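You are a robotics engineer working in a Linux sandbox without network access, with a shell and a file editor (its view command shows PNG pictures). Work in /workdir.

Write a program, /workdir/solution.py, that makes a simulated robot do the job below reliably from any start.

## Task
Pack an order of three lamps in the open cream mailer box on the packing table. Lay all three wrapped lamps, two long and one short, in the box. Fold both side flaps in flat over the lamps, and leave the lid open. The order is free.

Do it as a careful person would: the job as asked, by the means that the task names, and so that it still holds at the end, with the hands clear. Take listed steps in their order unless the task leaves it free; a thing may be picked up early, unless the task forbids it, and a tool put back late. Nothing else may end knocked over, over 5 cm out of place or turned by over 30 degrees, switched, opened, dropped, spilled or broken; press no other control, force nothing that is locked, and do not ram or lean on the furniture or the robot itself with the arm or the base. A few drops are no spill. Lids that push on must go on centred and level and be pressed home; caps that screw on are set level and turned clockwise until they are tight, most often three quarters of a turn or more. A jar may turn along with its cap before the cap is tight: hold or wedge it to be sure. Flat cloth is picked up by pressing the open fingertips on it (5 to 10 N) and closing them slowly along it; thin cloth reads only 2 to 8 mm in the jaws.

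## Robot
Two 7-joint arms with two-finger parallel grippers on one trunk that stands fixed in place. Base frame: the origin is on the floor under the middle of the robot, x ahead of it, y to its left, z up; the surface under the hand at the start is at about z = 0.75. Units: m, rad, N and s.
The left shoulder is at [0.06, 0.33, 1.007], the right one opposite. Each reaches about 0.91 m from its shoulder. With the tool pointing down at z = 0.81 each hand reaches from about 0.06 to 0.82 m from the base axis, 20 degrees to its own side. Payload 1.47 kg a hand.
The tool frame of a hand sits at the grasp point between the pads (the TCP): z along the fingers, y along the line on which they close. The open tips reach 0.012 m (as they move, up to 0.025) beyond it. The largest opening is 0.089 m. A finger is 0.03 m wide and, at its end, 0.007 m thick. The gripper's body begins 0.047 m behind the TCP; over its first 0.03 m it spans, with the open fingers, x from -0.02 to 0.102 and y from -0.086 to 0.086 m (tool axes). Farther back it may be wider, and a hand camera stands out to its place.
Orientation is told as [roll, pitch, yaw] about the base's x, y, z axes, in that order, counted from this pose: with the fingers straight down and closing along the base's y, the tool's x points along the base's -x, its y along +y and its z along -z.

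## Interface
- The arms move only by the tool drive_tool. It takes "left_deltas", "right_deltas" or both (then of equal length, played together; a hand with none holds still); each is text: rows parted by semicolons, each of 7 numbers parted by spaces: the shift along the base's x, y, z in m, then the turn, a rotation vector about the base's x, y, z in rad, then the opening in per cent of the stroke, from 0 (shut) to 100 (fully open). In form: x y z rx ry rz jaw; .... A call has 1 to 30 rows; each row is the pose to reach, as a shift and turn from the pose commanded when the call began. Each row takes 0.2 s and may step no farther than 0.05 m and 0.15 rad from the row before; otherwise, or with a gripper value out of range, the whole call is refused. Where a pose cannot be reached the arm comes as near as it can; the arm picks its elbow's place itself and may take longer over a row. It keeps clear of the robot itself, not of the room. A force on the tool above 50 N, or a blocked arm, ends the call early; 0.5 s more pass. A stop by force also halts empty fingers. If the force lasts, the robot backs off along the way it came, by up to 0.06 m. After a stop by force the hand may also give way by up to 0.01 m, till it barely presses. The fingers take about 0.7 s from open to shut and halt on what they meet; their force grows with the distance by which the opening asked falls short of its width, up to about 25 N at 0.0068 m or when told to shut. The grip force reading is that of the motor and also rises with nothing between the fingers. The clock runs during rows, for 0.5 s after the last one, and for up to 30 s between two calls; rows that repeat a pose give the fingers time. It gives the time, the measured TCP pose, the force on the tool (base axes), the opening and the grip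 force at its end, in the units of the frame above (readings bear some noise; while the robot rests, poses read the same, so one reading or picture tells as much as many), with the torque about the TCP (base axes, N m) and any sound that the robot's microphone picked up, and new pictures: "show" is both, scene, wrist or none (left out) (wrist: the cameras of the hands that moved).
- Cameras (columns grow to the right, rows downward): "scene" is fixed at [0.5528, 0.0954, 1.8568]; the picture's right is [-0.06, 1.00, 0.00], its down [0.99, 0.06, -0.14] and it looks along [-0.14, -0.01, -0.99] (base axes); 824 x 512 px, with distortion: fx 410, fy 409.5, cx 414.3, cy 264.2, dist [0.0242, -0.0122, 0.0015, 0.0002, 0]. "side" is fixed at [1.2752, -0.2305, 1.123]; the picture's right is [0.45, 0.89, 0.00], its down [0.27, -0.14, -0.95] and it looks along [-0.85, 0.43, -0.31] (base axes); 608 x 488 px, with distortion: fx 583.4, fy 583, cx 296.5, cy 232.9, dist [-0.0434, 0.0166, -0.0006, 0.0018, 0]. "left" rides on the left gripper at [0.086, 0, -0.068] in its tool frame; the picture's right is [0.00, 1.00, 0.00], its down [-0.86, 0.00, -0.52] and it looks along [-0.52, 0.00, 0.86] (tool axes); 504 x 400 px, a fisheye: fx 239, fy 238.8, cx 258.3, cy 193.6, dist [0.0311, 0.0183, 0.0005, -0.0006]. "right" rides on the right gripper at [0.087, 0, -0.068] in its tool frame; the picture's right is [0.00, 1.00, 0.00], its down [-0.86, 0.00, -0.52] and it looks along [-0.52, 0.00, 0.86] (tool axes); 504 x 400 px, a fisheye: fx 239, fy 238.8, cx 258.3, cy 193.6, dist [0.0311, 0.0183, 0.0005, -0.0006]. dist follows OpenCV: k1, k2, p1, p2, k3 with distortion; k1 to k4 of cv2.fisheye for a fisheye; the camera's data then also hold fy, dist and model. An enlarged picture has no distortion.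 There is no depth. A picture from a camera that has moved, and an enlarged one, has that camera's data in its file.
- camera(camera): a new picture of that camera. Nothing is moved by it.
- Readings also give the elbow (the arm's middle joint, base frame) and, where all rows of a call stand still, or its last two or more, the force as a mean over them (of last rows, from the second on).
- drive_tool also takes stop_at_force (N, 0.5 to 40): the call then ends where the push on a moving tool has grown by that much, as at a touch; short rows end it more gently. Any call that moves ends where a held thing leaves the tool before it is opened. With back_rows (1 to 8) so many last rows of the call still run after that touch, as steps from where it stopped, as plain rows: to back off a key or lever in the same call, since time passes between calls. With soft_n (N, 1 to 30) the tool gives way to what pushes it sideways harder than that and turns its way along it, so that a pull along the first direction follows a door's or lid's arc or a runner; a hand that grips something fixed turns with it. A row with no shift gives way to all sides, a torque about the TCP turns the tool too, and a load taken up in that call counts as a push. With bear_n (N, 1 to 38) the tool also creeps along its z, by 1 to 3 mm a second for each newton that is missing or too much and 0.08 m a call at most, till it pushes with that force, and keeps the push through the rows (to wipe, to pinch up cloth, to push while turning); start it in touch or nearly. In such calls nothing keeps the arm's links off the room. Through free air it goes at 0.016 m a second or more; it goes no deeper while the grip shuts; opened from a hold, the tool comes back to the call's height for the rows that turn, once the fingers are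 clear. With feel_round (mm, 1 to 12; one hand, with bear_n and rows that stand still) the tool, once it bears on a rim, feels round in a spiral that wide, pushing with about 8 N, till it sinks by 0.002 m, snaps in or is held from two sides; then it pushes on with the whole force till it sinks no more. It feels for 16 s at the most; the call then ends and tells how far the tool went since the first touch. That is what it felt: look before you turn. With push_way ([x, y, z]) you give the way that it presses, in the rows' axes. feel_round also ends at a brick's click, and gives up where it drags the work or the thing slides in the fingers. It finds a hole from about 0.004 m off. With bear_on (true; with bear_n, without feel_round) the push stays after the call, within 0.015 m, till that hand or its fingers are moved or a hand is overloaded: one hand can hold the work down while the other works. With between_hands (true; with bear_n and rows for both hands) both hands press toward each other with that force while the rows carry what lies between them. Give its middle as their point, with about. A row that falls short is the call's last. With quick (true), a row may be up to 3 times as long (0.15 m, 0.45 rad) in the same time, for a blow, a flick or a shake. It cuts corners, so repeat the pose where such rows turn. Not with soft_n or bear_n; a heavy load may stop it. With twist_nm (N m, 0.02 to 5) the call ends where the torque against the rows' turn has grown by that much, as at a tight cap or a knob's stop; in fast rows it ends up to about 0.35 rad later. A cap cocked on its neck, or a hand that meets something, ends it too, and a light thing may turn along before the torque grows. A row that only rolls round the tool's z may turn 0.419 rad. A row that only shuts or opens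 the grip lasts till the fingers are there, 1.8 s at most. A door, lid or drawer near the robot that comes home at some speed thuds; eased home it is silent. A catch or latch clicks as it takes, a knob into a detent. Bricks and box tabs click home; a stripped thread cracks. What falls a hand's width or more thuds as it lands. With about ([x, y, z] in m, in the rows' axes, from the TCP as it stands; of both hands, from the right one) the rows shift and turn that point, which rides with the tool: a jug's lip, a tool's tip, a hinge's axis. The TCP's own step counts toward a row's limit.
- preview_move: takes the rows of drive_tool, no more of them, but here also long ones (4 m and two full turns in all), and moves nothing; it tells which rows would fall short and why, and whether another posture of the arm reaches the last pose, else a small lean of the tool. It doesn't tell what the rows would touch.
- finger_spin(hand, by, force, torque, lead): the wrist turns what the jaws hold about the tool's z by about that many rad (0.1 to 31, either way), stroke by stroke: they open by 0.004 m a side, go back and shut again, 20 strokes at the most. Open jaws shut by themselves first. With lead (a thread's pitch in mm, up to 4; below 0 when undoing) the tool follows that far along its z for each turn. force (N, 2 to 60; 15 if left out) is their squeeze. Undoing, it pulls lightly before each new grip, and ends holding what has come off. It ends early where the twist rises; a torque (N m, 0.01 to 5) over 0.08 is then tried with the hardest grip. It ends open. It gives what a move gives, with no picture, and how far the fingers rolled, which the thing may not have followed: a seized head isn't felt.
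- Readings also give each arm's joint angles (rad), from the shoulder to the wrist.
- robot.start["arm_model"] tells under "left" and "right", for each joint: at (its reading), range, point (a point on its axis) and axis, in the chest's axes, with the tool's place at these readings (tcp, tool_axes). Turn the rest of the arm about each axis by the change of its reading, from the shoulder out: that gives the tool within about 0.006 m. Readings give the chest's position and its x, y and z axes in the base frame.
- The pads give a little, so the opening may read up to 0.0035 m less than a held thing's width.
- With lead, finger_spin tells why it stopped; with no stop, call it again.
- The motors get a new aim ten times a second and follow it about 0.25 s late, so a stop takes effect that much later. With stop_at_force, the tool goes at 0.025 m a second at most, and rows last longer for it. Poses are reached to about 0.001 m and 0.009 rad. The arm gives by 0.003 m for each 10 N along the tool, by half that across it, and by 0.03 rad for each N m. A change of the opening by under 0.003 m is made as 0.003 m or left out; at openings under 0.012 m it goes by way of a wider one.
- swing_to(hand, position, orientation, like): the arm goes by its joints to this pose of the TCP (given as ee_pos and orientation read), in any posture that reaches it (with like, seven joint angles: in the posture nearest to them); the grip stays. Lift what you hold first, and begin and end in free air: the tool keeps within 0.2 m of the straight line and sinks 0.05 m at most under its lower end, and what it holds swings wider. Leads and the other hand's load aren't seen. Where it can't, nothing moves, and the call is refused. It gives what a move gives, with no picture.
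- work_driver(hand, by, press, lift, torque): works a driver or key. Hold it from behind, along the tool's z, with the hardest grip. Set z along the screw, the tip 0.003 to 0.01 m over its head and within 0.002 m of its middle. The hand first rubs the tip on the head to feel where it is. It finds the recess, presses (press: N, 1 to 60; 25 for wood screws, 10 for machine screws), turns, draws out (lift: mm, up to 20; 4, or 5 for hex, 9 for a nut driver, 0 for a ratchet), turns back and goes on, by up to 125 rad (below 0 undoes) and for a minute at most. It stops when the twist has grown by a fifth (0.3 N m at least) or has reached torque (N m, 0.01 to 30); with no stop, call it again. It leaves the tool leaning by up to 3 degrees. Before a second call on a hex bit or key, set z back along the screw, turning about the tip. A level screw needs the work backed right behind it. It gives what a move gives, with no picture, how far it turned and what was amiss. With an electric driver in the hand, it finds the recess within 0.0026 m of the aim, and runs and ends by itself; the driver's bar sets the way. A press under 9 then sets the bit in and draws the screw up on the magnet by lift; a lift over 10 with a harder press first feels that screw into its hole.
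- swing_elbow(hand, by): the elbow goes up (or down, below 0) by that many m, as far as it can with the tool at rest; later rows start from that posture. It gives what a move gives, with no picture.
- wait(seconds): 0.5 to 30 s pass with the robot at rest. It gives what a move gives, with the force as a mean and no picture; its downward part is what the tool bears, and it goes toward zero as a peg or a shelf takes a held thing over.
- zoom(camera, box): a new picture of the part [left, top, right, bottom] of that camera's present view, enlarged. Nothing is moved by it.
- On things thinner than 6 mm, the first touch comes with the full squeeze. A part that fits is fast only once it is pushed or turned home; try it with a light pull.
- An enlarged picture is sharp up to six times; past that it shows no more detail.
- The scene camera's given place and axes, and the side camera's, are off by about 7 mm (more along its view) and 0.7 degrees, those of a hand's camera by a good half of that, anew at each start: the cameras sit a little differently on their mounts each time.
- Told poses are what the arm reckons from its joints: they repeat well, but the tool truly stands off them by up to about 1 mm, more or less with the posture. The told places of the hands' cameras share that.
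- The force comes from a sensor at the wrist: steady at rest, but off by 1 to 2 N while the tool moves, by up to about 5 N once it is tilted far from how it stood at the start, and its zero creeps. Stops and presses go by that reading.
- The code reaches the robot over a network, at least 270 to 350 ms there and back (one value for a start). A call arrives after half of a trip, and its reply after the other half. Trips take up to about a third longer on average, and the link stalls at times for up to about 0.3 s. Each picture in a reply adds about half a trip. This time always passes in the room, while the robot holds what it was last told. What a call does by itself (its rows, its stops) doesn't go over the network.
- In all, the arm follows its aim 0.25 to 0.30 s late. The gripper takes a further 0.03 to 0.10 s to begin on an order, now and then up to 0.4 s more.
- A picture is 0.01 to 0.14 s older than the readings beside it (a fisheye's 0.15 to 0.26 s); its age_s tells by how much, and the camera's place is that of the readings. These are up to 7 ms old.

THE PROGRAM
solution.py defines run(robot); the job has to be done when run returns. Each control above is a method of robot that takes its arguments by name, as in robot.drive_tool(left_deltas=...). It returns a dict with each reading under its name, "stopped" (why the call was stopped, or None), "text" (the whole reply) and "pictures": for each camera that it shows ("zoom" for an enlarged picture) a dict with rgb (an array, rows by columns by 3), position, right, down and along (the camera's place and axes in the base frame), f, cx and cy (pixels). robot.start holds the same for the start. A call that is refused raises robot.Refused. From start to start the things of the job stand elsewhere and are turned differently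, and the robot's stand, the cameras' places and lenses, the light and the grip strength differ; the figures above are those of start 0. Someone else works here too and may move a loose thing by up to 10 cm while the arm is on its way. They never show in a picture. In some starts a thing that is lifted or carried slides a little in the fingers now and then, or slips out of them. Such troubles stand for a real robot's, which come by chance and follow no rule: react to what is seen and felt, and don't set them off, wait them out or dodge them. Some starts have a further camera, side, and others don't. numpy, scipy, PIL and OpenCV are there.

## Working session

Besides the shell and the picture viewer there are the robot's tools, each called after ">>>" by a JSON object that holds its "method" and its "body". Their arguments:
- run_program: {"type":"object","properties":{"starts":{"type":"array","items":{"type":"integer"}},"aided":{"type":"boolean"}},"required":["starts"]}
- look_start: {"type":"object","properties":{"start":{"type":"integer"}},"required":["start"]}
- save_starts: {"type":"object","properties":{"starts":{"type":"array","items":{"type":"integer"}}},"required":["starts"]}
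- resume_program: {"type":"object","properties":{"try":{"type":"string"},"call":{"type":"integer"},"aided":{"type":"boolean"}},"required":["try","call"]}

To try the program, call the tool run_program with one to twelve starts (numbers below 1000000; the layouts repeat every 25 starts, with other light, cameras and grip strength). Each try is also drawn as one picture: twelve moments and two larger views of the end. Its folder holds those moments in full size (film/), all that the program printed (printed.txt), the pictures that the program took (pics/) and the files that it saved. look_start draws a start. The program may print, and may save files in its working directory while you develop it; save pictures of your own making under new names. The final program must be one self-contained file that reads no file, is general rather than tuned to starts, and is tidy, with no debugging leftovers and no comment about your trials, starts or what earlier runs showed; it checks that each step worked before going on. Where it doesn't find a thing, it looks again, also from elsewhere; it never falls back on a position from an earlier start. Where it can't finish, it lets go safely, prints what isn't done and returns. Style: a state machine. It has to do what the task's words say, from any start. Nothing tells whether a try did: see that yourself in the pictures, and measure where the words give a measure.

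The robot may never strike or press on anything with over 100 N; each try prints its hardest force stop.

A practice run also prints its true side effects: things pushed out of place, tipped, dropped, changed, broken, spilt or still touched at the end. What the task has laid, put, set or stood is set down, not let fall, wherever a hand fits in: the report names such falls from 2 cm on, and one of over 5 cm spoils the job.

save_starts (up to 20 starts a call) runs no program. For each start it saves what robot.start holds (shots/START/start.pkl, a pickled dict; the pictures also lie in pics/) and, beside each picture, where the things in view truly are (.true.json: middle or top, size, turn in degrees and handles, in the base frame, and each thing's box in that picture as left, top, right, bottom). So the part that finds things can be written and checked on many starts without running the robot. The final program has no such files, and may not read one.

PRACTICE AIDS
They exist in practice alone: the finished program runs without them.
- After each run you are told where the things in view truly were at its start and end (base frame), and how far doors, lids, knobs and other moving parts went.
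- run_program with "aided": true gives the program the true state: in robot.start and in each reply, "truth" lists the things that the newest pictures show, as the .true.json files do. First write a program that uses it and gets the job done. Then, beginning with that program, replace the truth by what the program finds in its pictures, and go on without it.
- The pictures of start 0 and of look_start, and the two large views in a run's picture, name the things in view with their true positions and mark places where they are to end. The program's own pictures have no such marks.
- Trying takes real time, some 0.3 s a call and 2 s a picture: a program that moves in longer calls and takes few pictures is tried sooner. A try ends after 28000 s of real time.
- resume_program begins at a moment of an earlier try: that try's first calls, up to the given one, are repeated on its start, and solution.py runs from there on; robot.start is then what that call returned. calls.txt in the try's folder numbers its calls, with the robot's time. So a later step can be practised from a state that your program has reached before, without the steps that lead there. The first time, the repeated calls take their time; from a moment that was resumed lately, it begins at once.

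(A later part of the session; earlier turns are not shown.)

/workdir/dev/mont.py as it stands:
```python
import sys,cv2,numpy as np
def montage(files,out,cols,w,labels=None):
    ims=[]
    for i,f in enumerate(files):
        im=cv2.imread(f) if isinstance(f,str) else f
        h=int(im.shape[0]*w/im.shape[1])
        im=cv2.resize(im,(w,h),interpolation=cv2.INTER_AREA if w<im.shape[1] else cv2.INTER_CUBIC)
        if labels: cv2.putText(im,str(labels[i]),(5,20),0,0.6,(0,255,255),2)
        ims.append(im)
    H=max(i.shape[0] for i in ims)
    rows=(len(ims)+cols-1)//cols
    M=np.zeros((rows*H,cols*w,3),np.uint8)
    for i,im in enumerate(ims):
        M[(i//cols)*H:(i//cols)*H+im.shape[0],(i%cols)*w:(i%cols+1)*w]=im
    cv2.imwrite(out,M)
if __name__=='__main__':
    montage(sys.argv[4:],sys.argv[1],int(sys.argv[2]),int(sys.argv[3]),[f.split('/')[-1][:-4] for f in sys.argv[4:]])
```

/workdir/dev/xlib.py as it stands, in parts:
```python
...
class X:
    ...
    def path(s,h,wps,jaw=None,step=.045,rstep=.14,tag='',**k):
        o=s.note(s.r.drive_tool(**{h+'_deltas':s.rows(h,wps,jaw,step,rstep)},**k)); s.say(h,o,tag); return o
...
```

>>> {"method": "run_program", "body": {"starts": [123411,234501,345604,456705,567810,678912,789013,890114,912323,987608]}}

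```text
start 123411: the program ran to its end; ended at 328 s after 152 calls; force stops 0; side effects: none; picture: runs/031_start123411/film.png
truly, at the start (base frame, m): long wrapped lamp middle [0.347, -0.072, 0.771], turned 88.0 degrees; mailer box top [0.713, 0.123, 0.753], turned 28.0 degrees; long wrapped lamp middle [0.385, -0.26, 0.771], turned 55.0 degrees; short wrapped lamp middle [0.423, 0.107, 0.771], turned 146.0 degrees; mailer box right flap middle [0.811, 0.178, 0.843], turned to 110.0 degrees (shut 0.0, open 180.0); mailer box left flap middle [0.613, 0.072, 0.843], turned to 110.0 degrees (shut 0.0, open 180.0); mailer box tuck flap middle [0.583, 0.364, 0.824], turned to 68.0 degrees (shut 90.0, open 0.0); mailer box lid middle [0.628, 0.281, 0.81], turned to 180.9 degrees (shut 0.0, open 180.0); blue bin middle [0.749, -0.332, 0.815], turned -96.0 degrees; large bubble wrap sheet middle [0.761, -0.334, 0.774], its own corners [[0.635, -0.223, 0.793], [0.606, -0.414, 0.786], [0.899, -0.444, 0.789], [0.909, -0.252, 0.789]], 89% lying open; small bubble wrap sheet middle [0.749, -0.333, 0.755], its own corners [[0.612, -0.235, 0.755], [0.597, -0.406, 0.755], [0.886, -0.432, 0.755], [0.901, -0.261, 0.755]], 100% lying open
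truly, at the end (base frame, m): long wrapped lamp middle [0.681, 0.183, 0.774], turned 116.0 degrees; mailer box top [0.713, 0.123, 0.753], turned 28.0 degrees; long wrapped lamp middle [0.745, 0.07, 0.774], turned 117.0 degrees; short wrapped lamp middle [0.713, 0.128, 0.774], turned -64.0 degrees; mailer box right flap middle [0.767, 0.155, 0.808], turned to -0.0 degrees (shut 0.0, open 180.0); mailer box left flap middle [0.657, 0.095, 0.808], turned to -0.0 degrees (shut 0.0, open 180.0); mailer box tuck flap middle [0.583, 0.364, 0.82], turned to 67.9 degrees (shut 90.0, open 0.0)
truly, parts that move: mailer box right flap turns from 0 (shut) to 180 (open) degrees: 110 at the start, -0 to 110.1 on the way, -0 at the end; mailer box left flap turns from 0 (shut) to 180 (open) degrees: 110 at the start, -0 to 110.1 on the way, -0 at the end; mailer box tuck flap turns from 90 (shut) to 0 (open) degrees: 68 at the start, 67.9 to 68 on the way, 67.9 at the end; mailer box lid turns from 0 (shut) to 180 (open) degrees: 180.9 at the start, 180.9 to 182 on the way, 182 at the end
All three lamps lie in the box, both side flaps are folded in, and the lid is open.

start 234501: the program ran to its end; ended at 404 s after 182 calls; force stops 0; side effects: none; picture: runs/031_start234501/film.png
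truly, at the start (base frame, m): long wrapped lamp middle [0.335, -0.101, 0.771], turned -156.0 degrees; mailer box top [0.827, 0.004, 0.753], turned 86.0 degrees; long wrapped lamp middle [0.345, -0.271, 0.771], turned 92.0 degrees; short wrapped lamp middle [0.478, 0.189, 0.771], turned 65.0 degrees; mailer box right flap middle [0.832, 0.116, 0.843], turned to 110.0 degrees (shut 0.0, open 180.0); mailer box left flap middle [0.817, -0.108, 0.843], turned to 110.0 degrees (shut 0.0, open 180.0); mailer box tuck flap middle [0.554, 0.022, 0.824], turned to 68.0 degrees (shut 90.0, open 0.0); mailer box lid middle [0.647, 0.016, 0.81], turned to 180.9 degrees (shut 0.0, open 180.0); blue bin middle [0.699, -0.332, 0.815], turned -96.0 degrees; large bubble wrap sheet middle [0.711, -0.334, 0.774], its own corners [[0.585, -0.223, 0.793], [0.556, -0.414, 0.786], [0.849, -0.444, 0.789], [0.859, -0.252, 0.789]], 89% lying open; small bubble wrap sheet middle [0.699, -0.333, 0.755], its own corners [[0.562, -0.235, 0.755], [0.547, -0.406, 0.755], [0.836, -0.432, 0.755], [0.851, -0.261, 0.755]], 100% lying open; small bubble wrap sheet middle [0.707, -0.332, 0.76], its own corners [[0.572, -0.231, 0.76], [0.554, -0.402, 0.76], [0.842, -0.433, 0.76], [0.86, -0.262, 0.76]], 100% lying open; small bubble wrap sheet middle [0.717, -0.334, 0.765], its own corners [[0.581, -0.235, 0.765], [0.565, -0.406, 0.765], [0.853, -0.434, 0.764], [0.87, -0.262, 0.765]], 100% lying open
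truly, at the end (base frame, m): long wrapped lamp middle [0.763, 0.012, 0.774], turned 170.0 degrees; mailer box top [0.824, 0.004, 0.753], turned 86.0 degrees; long wrapped lamp middle [0.886, 0.004, 0.774], turned -2.0 degrees; short wrapped lamp middle [0.822, 0.007, 0.774], turned 175.0 degrees; mailer box right flap middle [0.826, 0.067, 0.808], turned to -0.0 degrees (shut 0.0, open 180.0); mailer box left flap middle [0.817, -0.059, 0.808], turned to -0.0 degrees (shut 0.0, open 180.0); green pass sticker middle [0.55, 0.651, 0.751], turned -90.0 degrees; white weighing tray middle [0.595, 0.558, 0.762], turned -90.0 degrees
truly, parts that move: mailer box right flap turns from 0 (shut) to 180 (open) degrees: 110 at the start, -0 to 113.1 on the way, -0 at the end; mailer box left flap turns from 0 (shut) to 180 (open) degrees: 110 at the start, -0 to 110.1 on the way, -0 at the end; mailer box tuck flap turns from 90 (shut) to 0 (open) degrees: 68 at the start, 67.9 to 68 on the way, 67.9 at the end; mailer box lid turns from 0 (shut) to 180 (open) degrees: 180.9 at the start, 180.9 to 183.1 on the way, 183.1 at the end
All three lamps lie in the box, both side flaps are folded in, and the lid is open.

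start 345604: the program ran to its end; ended at 405 s after 179 calls; force stops 0; side effects: none; picture: runs/031_start345604/film.png
truly, at the start (base frame, m): long wrapped lamp middle [0.379, 0.012, 0.771], turned -95.0 degrees; mailer box top [0.853, 0.097, 0.753], turned 85.0 degrees; long wrapped lamp middle [0.398, -0.414, 0.771], turned -1.0 degrees; short wrapped lamp middle [0.428, 0.259, 0.771], turned -17.0 degrees; mailer box right flap middle [0.861, 0.209, 0.843], turned to 110.0 degrees (shut 0.0, open 180.0); mailer box left flap middle [0.84, -0.015, 0.843], turned to 110.0 degrees (shut 0.0, open 180.0); mailer box tuck flap middle [0.581, 0.122, 0.824], turned to 68.0 degrees (shut 90.0, open 0.0); mailer box lid middle [0.674, 0.113, 0.81], turned to 180.9 degrees (shut 0.0, open 180.0)
truly, at the end (base frame, m): long wrapped lamp middle [0.783, 0.103, 0.774], turned -7.0 degrees; mailer box top [0.85, 0.096, 0.753], turned 84.0 degrees; long wrapped lamp middle [0.844, 0.083, 0.774], turned -6.0 degrees; short wrapped lamp middle [0.912, 0.083, 0.774], turned -12.0 degrees; mailer box right flap middle [0.854, 0.159, 0.808], turned to -0.0 degrees (shut 0.0, open 180.0); mailer box left flap middle [0.842, 0.034, 0.808], turned to -0.0 degrees (shut 0.0, open 180.0); green pass sticker middle [0.55, 0.601, 0.751], turned -90.0 degrees; white weighing tray middle [0.595, 0.508, 0.762], turned -90.0 degrees; parcel scale tare button middle [0.538, 0.74, 0.769], slid to -0.0 (shut 0.0, open 0.002); green pass sticker middle [0.6, 0.605, 0.751], turned -80.0 degrees; sticker sheet middle [0.6, 0.605, 0.75], turned -86.0 degrees
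truly, parts that move: mailer box right flap turns from 0 (shut) to 180 (open) degrees: 110 at the start, -0 to 112.4 on the way, -0 at the end; mailer box left flap turns from 0 (shut) to 180 (open) degrees: 110 at the start, -0 to 110.1 on the way, -0 at the end; mailer box tuck flap turns from 90 (shut) to 0 (open) degrees: 68 at the start, 67.9 to 68 on the way, 67.9 at the end; mailer box lid turns from 0 (shut) to 180 (open) degrees: 180.9 at the start, 180.9 to 182.8 on the way, 182.8 at the end; parcel scale tare button slides from 0 (shut) to 2 (open) mm: -0 at the start, -0 to -0 on the way, -0 at the end
All three lamps lie in the box, both side flaps are folded in, and the lid is open.

start 456705: the program ran to its end; ended at 377 s after 176 calls; force stops 0; side effects: none; picture: runs/031_start456705/film.png
truly, at the start (base frame, m): long wrapped lamp middle [0.325, -0.007, 0.771], turned 42.0 degrees; mailer box top [0.706, 0.202, 0.753], turned 151.0 degrees; long wrapped lamp middle [0.625, -0.076, 0.771], turned 102.0 degrees; short wrapped lamp middle [0.322, 0.2, 0.771], turned 41.0 degrees; mailer box right flap middle [0.607, 0.255, 0.843], turned to 110.0 degrees (shut 0.0, open 180.0); mailer box left flap middle [0.803, 0.145, 0.843], turned to 110.0 degrees (shut 0.0, open 180.0); mailer box tuck flap middle [0.573, -0.037, 0.824], turned to 68.0 degrees (shut 90.0, open 0.0); mailer box lid middle [0.618, 0.045, 0.81], turned to 180.9 degrees (shut 0.0, open 180.0); mailer box middle [0.706, 0.202, 0.78], turned 151.0 degrees; white weighing tray middle [0.595, 0.558, 0.762], turned -90.0 degrees
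truly, at the end (base frame, m): long wrapped lamp middle [0.676, 0.139, 0.774], turned 64.0 degrees; mailer box top [0.704, 0.2, 0.753], turned 151.0 degrees; long wrapped lamp middle [0.738, 0.25, 0.774], turned 57.0 degrees; short wrapped lamp middle [0.694, 0.201, 0.774], turned 58.0 degrees; mailer box right flap middle [0.648, 0.228, 0.808], turned to -0.0 degrees (shut 0.0, open 180.0); mailer box left flap middle [0.758, 0.167, 0.808], turned to -0.0 degrees (shut 0.0, open 180.0); green pass sticker middle [0.55, 0.651, 0.751], turned -90.0 degrees; white weighing tray middle [0.595, 0.558, 0.762], turned -90.0 degrees
truly, parts that move: mailer box right flap turns from 0 (shut) to 180 (open) degrees: 110 at the start, -0 to 111.1 on the way, -0 at the end; mailer box left flap turns from 0 (shut) to 180 (open) degrees: 110 at the start, -0 to 110.1 on the way, -0 at the end; mailer box tuck flap turns from 90 (shut) to 0 (open) degrees: 68 at the start, 67.9 to 68 on the way, 67.9 at the end; mailer box lid turns from 0 (shut) to 180 (open) degrees: 180.9 at the start, 180.9 to 182.8 on the way, 182.8 at the end
All three lamps lie in the box, both side flaps are folded in, and the lid is open.

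start 567810: the program ran to its end; ended at 400 s after 184 calls; force stops 0; side effects: none; picture: runs/031_start567810/film.png
truly, at the start (base frame, m): long wrapped lamp middle [0.323, -0.106, 0.771], turned 73.0 degrees; mailer box top [0.833, 0.049, 0.753], turned -129.0 degrees; long wrapped lamp middle [0.345, -0.344, 0.771], turned -112.0 degrees; short wrapped lamp middle [0.509, 0.305, 0.771], turned 115.0 degrees; mailer box right flap middle [0.765, -0.04, 0.843], turned to 110.0 degrees (shut 0.0, open 180.0); mailer box left flap middle [0.905, 0.135, 0.843], turned to 110.0 degrees (shut 0.0, open 180.0); blue bin middle [0.65, -0.282, 0.815], turned -96.0 degrees
truly, at the end (base frame, m): long wrapped lamp middle [0.785, 0.094, 0.774], turned -41.0 degrees; mailer box top [0.836, 0.051, 0.753], turned -129.0 degrees; long wrapped lamp middle [0.889, 0.021, 0.774], turned -34.0 degrees; short wrapped lamp middle [0.825, 0.048, 0.774], turned 139.0 degrees; mailer box right flap middle [0.798, 0.0, 0.808], turned to -0.0 degrees (shut 0.0, open 180.0); mailer box left flap middle [0.877, 0.098, 0.808], turned to -0.0 degrees (shut 0.0, open 180.0); white weighing tray middle [0.545, 0.608, 0.762], turned -90.0 degrees; sticker sheet middle [0.55, 0.705, 0.75], turned -86.0 degrees
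truly, parts that move: mailer box right flap turns from 0 (shut) to 180 (open) degrees: 110 at the start, -0 to 111 on the way, -0 at the end; mailer box left flap turns from 0 (shut) to 180 (open) degrees: 110 at the start, -0 to 110.1 on the way, -0 at the end; mailer box lid turns from 0 (shut) to 180 (open) degrees: 180.9 at the start, 180.9 to 182.7 on the way, 182.7 at the end; mailer box tuck flap turns from 90 (shut) to 0 (open) degrees: 68 at the start, 67.9 to 68 on the way, 67.9 at the end
All three lamps lie in the box, both side flaps are folded in, and the lid is open.

start 678912: the program ran to its end; ended at 389 s after 179 calls; force stops 0; side effects: none; picture: runs/031_start678912/film.png
truly, at the start (base frame, m): long wrapped lamp middle [0.441, 0.033, 0.771], turned -89.0 degrees; mailer box top [0.828, 0.137, 0.753], turned 35.0 degrees; long wrapped lamp middle [0.349, -0.159, 0.771], turned -165.0 degrees; short wrapped lamp middle [0.302, 0.274, 0.771], turned 174.0 degrees; mailer box right flap middle [0.918, 0.204, 0.843], turned to 110.0 degrees (shut 0.0, open 180.0); mailer box left flap middle [0.735, 0.073, 0.843], turned to 110.0 degrees (shut 0.0, open 180.0); blue bin middle [0.699, -0.282, 0.815], turned -96.0 degrees; mailer box tuck flap middle [0.669, 0.359, 0.824], turned to 68.0 degrees (shut 90.0, open 0.0); large bubble wrap sheet middle [0.711, -0.284, 0.774], its own corners [[0.585, -0.173, 0.793], [0.556, -0.364, 0.786], [0.849, -0.394, 0.789], [0.859, -0.202, 0.789]], 89% lying open; small bubble wrap sheet middle [0.699, -0.283, 0.755], its own corners [[0.562, -0.185, 0.755], [0.547, -0.356, 0.755], [0.836, -0.382, 0.755], [0.851, -0.211, 0.755]], 100% lying open; small bubble wrap sheet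 middle [0.707, -0.282, 0.76], its own corners [[0.572, -0.181, 0.76], [0.554, -0.352, 0.76], [0.842, -0.383, 0.76], [0.86, -0.212, 0.76]], 100% lying open; mailer box lid middle [0.724, 0.283, 0.81], turned to 180.9 degrees (shut 0.0, open 180.0); small bubble wrap sheet middle [0.717, -0.284, 0.765], its own corners [[0.581, -0.185, 0.765], [0.565, -0.356, 0.765], [0.853, -0.384, 0.764], [0.87, -0.212, 0.765]], 100% lying open
truly, at the end (base frame, m): long wrapped lamp middle [0.791, 0.197, 0.774], turned -59.0 degrees; mailer box top [0.825, 0.139, 0.753], turned 35.0 degrees; long wrapped lamp middle [0.866, 0.098, 0.774], turned -49.0 degrees; short wrapped lamp middle [0.823, 0.147, 0.774], turned -56.0 degrees; mailer box right flap middle [0.874, 0.178, 0.808], turned to -0.0 degrees (shut 0.0, open 180.0); mailer box left flap middle [0.772, 0.105, 0.808], turned to -0.0 degrees (shut 0.0, open 180.0); white weighing tray middle [0.595, 0.608, 0.762], turned -90.0 degrees; green pass sticker middle [0.55, 0.701, 0.751], turned -90.0 degrees
truly, parts that move: mailer box right flap turns from 0 (shut) to 180 (open) degrees: 110 at the start, -0 to 110.1 on the way, -0 at the end; mailer box left flap turns from 0 (shut) to 180 (open) degrees: 110 at the start, -0 to 113.2 on the way, -0 at the end; mailer box tuck flap turns from 90 (shut) to 0 (open) degrees: 68 at the start, 67.9 to 68 on the way, 67.9 at the end; mailer box lid turns from 0 (shut) to 180 (open) degrees: 180.9 at the start, 180.9 to 182.7 on the way, 182.7 at the end
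All three lamps lie in the box, both side flaps are folded in, and the lid is open.

start 789013: the program ran to its end; ended at 422 s after 189 calls; force stops 0; side effects: none; picture: runs/031_start789013/film.png
truly, at the start (base frame, m): long wrapped lamp middle [0.589, -0.079, 0.771], turned -11.0 degrees; mailer box top [0.8, 0.188, 0.753], turned -101.0 degrees; long wrapped lamp middle [0.405, -0.155, 0.771], turned -111.0 degrees; short wrapped lamp middle [0.433, 0.348, 0.771], turned -153.0 degrees; mailer box right flap middle [0.781, 0.077, 0.843], turned to 110.0 degrees (shut 0.0, open 180.0); mailer box left flap middle [0.824, 0.298, 0.843], turned to 110.0 degrees (shut 0.0, open 180.0)
truly, at the end (base frame, m): long wrapped lamp middle [0.738, 0.201, 0.774], turned -6.0 degrees; mailer box top [0.802, 0.187, 0.753], turned -101.0 degrees; long wrapped lamp middle [0.862, 0.169, 0.774], turned 169.0 degrees; short wrapped lamp middle [0.799, 0.2, 0.774], turned -12.0 degrees; mailer box right flap middle [0.793, 0.125, 0.808], turned to -0.0 degrees (shut 0.0, open 180.0); mailer box left flap middle [0.816, 0.248, 0.808], turned to -0.0 degrees (shut 0.0, open 180.0)
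truly, parts that move: mailer box right flap turns from 0 (shut) to 180 (open) degrees: 110 at the start, -0 to 113.8 on the way, -0 at the end; mailer box left flap turns from 0 (shut) to 180 (open) degrees: 110 at the start, -0 to 110.1 on the way, -0 at the end; mailer box lid turns from 0 (shut) to 180 (open) degrees: 180.9 at the start, 180.9 to 183.4 on the way, 183.4 at the end; mailer box tuck flap turns from 90 (shut) to 0 (open) degrees: 68 at the start, 67.9 to 68 on the way, 67.9 at the end
All three lamps lie in the box, both side flaps are folded in, and the lid is open.

start 890114: the program ran to its end; ended at 385 s after 180 calls; force stops 0; side effects: none; picture: runs/031_start890114/film.png
truly, at the start (base frame, m): long wrapped lamp middle [0.323, -0.03, 0.771], turned -46.0 degrees; mailer box top [0.763, 0.06, 0.753], turned 128.0 degrees; long wrapped lamp middle [0.301, -0.376, 0.771], turned -54.0 degrees; short wrapped lamp middle [0.304, 0.244, 0.771], turned -51.0 degrees; mailer box right flap middle [0.691, 0.146, 0.843], turned to 110.0 degrees (shut 0.0, open 180.0); mailer box left flap middle [0.831, -0.03, 0.843], turned to 110.0 degrees (shut 0.0, open 180.0); mailer box tuck flap middle [0.549, -0.111, 0.824], turned to 68.0 degrees (shut 90.0, open 0.0); mailer box lid middle [0.622, -0.052, 0.81], turned to 180.9 degrees (shut 0.0, open 180.0); blue bin middle [0.699, -0.382, 0.815], turned -96.0 degrees; white weighing tray middle [0.595, 0.508, 0.762], turned -90.0 degrees; large bubble wrap sheet middle [0.711, -0.384, 0.774], its own corners [[0.585, -0.273, 0.793], [0.556, -0.464, 0.786], [0.849, -0.494, 0.789], [0.859, -0.302, 0.789]], 89% lying open; small bubble wrap sheet middle [0.699, -0.383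, 0.755], its own corners [[0.562, -0.285, 0.755], [0.547, -0.456, 0.755], [0.836, -0.482, 0.755], [0.851, -0.311, 0.755]], 100% lying open; small bubble wrap sheet middle [0.707, -0.382, 0.76], its own corners [[0.572, -0.281, 0.76], [0.554, -0.452, 0.76], [0.842, -0.483, 0.76], [0.86, -0.312, 0.76]], 100% lying open
truly, at the end (base frame, m): long wrapped lamp middle [0.816, 0.089, 0.774], turned 30.0 degrees; mailer box top [0.763, 0.06, 0.753], turned 129.0 degrees; long wrapped lamp middle [0.758, 0.07, 0.774], turned -139.0 degrees; short wrapped lamp middle [0.717, 0.016, 0.774], turned -137.0 degrees; mailer box right flap middle [0.722, 0.108, 0.808], turned to -0.0 degrees (shut 0.0, open 180.0); mailer box left flap middle [0.8, 0.009, 0.808], turned to -0.0 degrees (shut 0.0, open 180.0); green pass sticker middle [0.55, 0.601, 0.751], turned -90.0 degrees; white weighing tray middle [0.595, 0.508, 0.762], turned -90.0 degrees; parcel scale tare button middle [0.538, 0.74, 0.769], slid to -0.0 (shut 0.0, open 0.002); green pass sticker middle [0.6, 0.605, 0.751], turned -80.0 degrees; sticker sheet middle [0.6, 0.605, 0.75], turned -86.0 degrees
truly, parts that move: mailer box right flap turns from 0 (shut) to 180 (open) degrees: 110 at the start, -0 to 110.1 on the way, -0 at the end; mailer box left flap turns from 0 (shut) to 180 (open) degrees: 110 at the start, -0 to 110.1 on the way, -0 at the end; mailer box tuck flap turns from 90 (shut) to 0 (open) degrees: 68 at the start, 67.9 to 68 on the way, 67.9 at the end; mailer box lid turns from 0 (shut) to 180 (open) degrees: 180.9 at the start, 180.9 to 182.5 on the way, 182.5 at the end; parcel scale tare button slides from 0 (shut) to 2 (open) mm: -0 at the start, -0 to -0 on the way, -0 at the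 end
All three lamps lie in the box, both side flaps are folded in, and the lid is open.

start 912323: the program ran to its end; ended at 389 s after 179 calls; force stops 0; side effects: none; picture: runs/031_start912323/film.png
truly, at the start (base frame, m): long wrapped lamp middle [0.279, 0.15, 0.771], turned 176.0 degrees; mailer box top [0.752, 0.12, 0.753], turned -101.0 degrees; long wrapped lamp middle [0.39, -0.302, 0.771], turned 59.0 degrees; short wrapped lamp middle [0.525, 0.391, 0.771], turned 69.0 degrees; mailer box right flap middle [0.733, 0.009, 0.843], turned to 110.0 degrees (shut 0.0, open 180.0); mailer box left flap middle [0.776, 0.23, 0.843], turned to 110.0 degrees (shut 0.0, open 180.0); blue bin middle [0.7, -0.282, 0.815], turned -96.0 degrees; large bubble wrap sheet middle [0.711, -0.284, 0.774], its own corners [[0.585, -0.173, 0.793], [0.556, -0.364, 0.786], [0.849, -0.394, 0.789], [0.859, -0.202, 0.789]], 89% lying open; small bubble wrap sheet middle [0.699, -0.283, 0.755], its own corners [[0.562, -0.185, 0.755], [0.547, -0.356, 0.755], [0.836, -0.382, 0.755], [0.851, -0.21, 0.755]], 100% lying open; small bubble wrap sheet middle [0.707, -0.282, 0.76], its own corners [[0.572, -0.181, 0.76], [0.554, -0.352, 0.76], [0.842, -0.383, 0.76], [0.86, -0.212, 0.76]], 100% lying open; small bubble wrap sheet middle [0.717, -0.284, 0.765], its own corners [[0.581, -0.185, 0.765], [0.565, -0.356, 0.765], [0.853, -0.383, 0.764], [0.87, -0.212, 0.765]], 100% lying open; white weighing tray middle [0.595, 0.608, 0.762], turned -90.0 degrees; mailer box middle [0.752, 0.12, 0.78], turned -101.0 degrees
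truly, at the end (base frame, m): long wrapped lamp middle [0.689, 0.132, 0.774], turned -7.0 degrees; mailer box top [0.752, 0.122, 0.753], turned -101.0 degrees; long wrapped lamp middle [0.807, 0.104, 0.774], turned -16.0 degrees; short wrapped lamp middle [0.748, 0.137, 0.774], turned -12.0 degrees; mailer box right flap middle [0.743, 0.06, 0.808], turned to -0.0 degrees (shut 0.0, open 180.0); mailer box left flap middle [0.767, 0.183, 0.808], turned to -0.0 degrees (shut 0.0, open 180.0); white weighing tray middle [0.595, 0.608, 0.762], turned -90.0 degrees; green pass sticker middle [0.55, 0.701, 0.751], turned -90.0 degrees
truly, parts that move: mailer box right flap turns from 0 (shut) to 180 (open) degrees: 110 at the start, -0 to 111.3 on the way, -0 at the end; mailer box left flap turns from 0 (shut) to 180 (open) degrees: 110 at the start, -0 to 110.1 on the way, -0 at the end; mailer box lid turns from 0 (shut) to 180 (open) degrees: 180.9 at the start, 180.9 to 184 on the way, 184 at the end; mailer box tuck flap turns from 90 (shut) to 0 (open) degrees: 68 at the start, 67.9 to 68 on the way, 67.9 at the end; parcel scale tare button slides from 0 (shut) to 2 (open) mm: -0 at the start, -0 to -0 on the way, -0 at the end
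All three lamps lie in the box, both side flaps are folded in, and the lid is open.

start 987608: the program ran to its end; ended at 391 s after 177 calls; force stops 0; side effects: none; picture: runs/031_start987608/film.png
truly, at the start (base frame, m): long wrapped lamp middle [0.478, 0.052, 0.771], turned 17.0 degrees; mailer box top [0.684, 0.136, 0.753], turned 63.0 degrees; long wrapped lamp middle [0.345, -0.293, 0.771], turned -131.0 degrees; short wrapped lamp middle [0.491, 0.414, 0.771], turned -79.0 degrees; mailer box right flap middle [0.732, 0.238, 0.843], turned to 110.0 degrees (shut 0.0, open 180.0); mailer box left flap middle [0.632, 0.036, 0.843], turned to 110.0 degrees (shut 0.0, open 180.0); mailer box tuck flap middle [0.439, 0.258, 0.824], turned to 68.0 degrees (shut 90.0, open 0.0); mailer box lid middle [0.523, 0.216, 0.81], turned to 180.9 degrees (shut 0.0, open 180.0); blue bin middle [0.7, -0.282, 0.815], turned -96.0 degrees; large bubble wrap sheet middle [0.711, -0.284, 0.774], its own corners [[0.585, -0.173, 0.793], [0.556, -0.364, 0.786], [0.849, -0.394, 0.789], [0.859, -0.202, 0.789]], 89% lying open; small bubble wrap sheet middle [0.699, -0.283, 0.755], its own corners [[0.562, -0.185, 0.755], [0.547, -0.356, 0.755], [0.836, -0.382, 0.755], [0.851, -0.21, 0.755]], 100% lying open; small bubble wrap sheet middle [0.707, -0.282, 0.76], its own corners [[0.572, -0.181, 0.76], [0.554, -0.352, 0.76], [0.842, -0.383, 0.76], [0.86, -0.212, 0.76]], 100% lying open; small bubble wrap sheet middle [0.717, -0.284, 0.765], its own corners [[0.581, -0.185, 0.765], [0.565, -0.356, 0.765], [0.853, -0.383, 0.764], [0.87, -0.212, 0.765]], 100% lying open; mailer box middle [0.684, 0.136, 0.78], turned 63.0 degrees
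truly, at the end (base frame, m): long wrapped lamp middle [0.623, 0.169, 0.774], turned 151.0 degrees; mailer box top [0.683, 0.137, 0.753], turned 64.0 degrees; long wrapped lamp middle [0.74, 0.119, 0.774], turned -22.0 degrees; short wrapped lamp middle [0.679, 0.143, 0.774], turned -28.0 degrees; mailer box right flap middle [0.709, 0.195, 0.808], turned to -0.0 degrees (shut 0.0, open 180.0); mailer box left flap middle [0.653, 0.082, 0.808], turned to -0.0 degrees (shut 0.0, open 180.0); mailer box tuck flap middle [0.437, 0.258, 0.817], turned to 67.9 degrees (shut 90.0, open 0.0); white weighing tray middle [0.595, 0.608, 0.762], turned -90.0 degrees; green pass sticker middle [0.55, 0.701, 0.751], turned -90.0 degrees
truly, parts that move: mailer box right flap turns from 0 (shut) to 180 (open) degrees: 110 at the start, -0 to 110.1 on the way, -0 at the end; mailer box left flap turns from 0 (shut) to 180 (open) degrees: 110 at the start, -0 to 111.2 on the way, -0 at the end; mailer box tuck flap turns from 90 (shut) to 0 (open) degrees: 68 at the start, 67.9 to 68 on the way, 67.9 at the end; mailer box lid turns from 0 (shut) to 180 (open) degrees: 180.9 at the start, 180.9 to 183 on the way, 183 at the end; parcel scale tare button slides from 0 (shut) to 2 (open) mm: -0 at the start, -0 to -0 on the way, -0 at the end
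All three lamps lie in the box, both side flaps are folded in, and the lid is open.
```

```bash
cd /workdir && cmp solution.py runs/031_start987608/solution.py && cmp solution.py runs/027_start3012/solution.py && echo same; grep -nE 'truth|open\(|pickle|imwrite|TODO|debug' solution.py; grep -liE 'thud|crack' runs/02[78]_*/calls.txt runs/031_*/calls.txt; python - <<'E'
import sys,glob; sys.path.insert(0,'dev')
from mont import montage
D=sorted(glob.glob('runs/031_*')); montage([sorted(glob.glob(d+'/film/*'))[-1] for d in D],'dev/end031.png',4,400,[d.split('start')[1] for d in D])
E
```

```text
same
```

View /workdir/dev/end031.png

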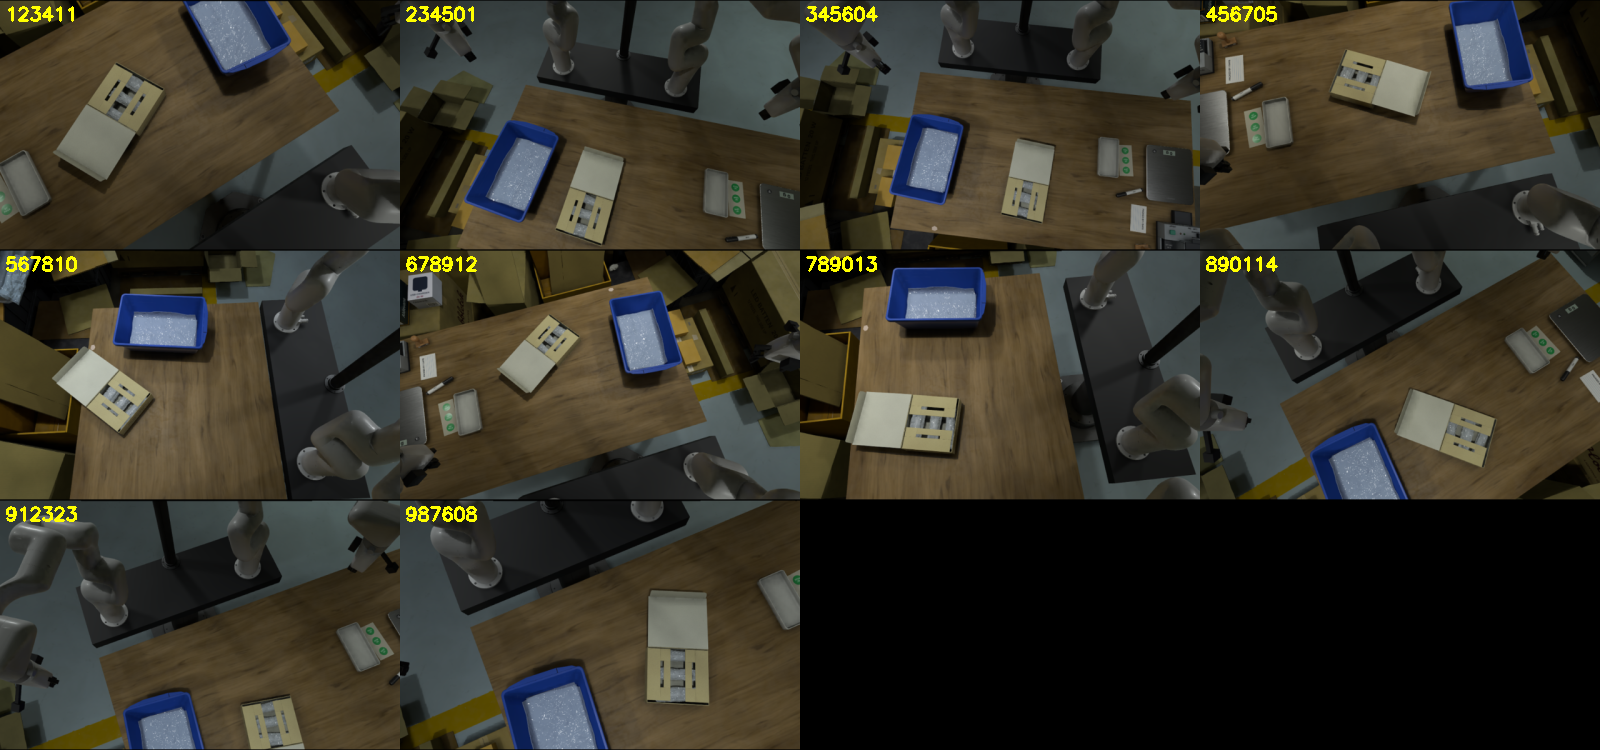

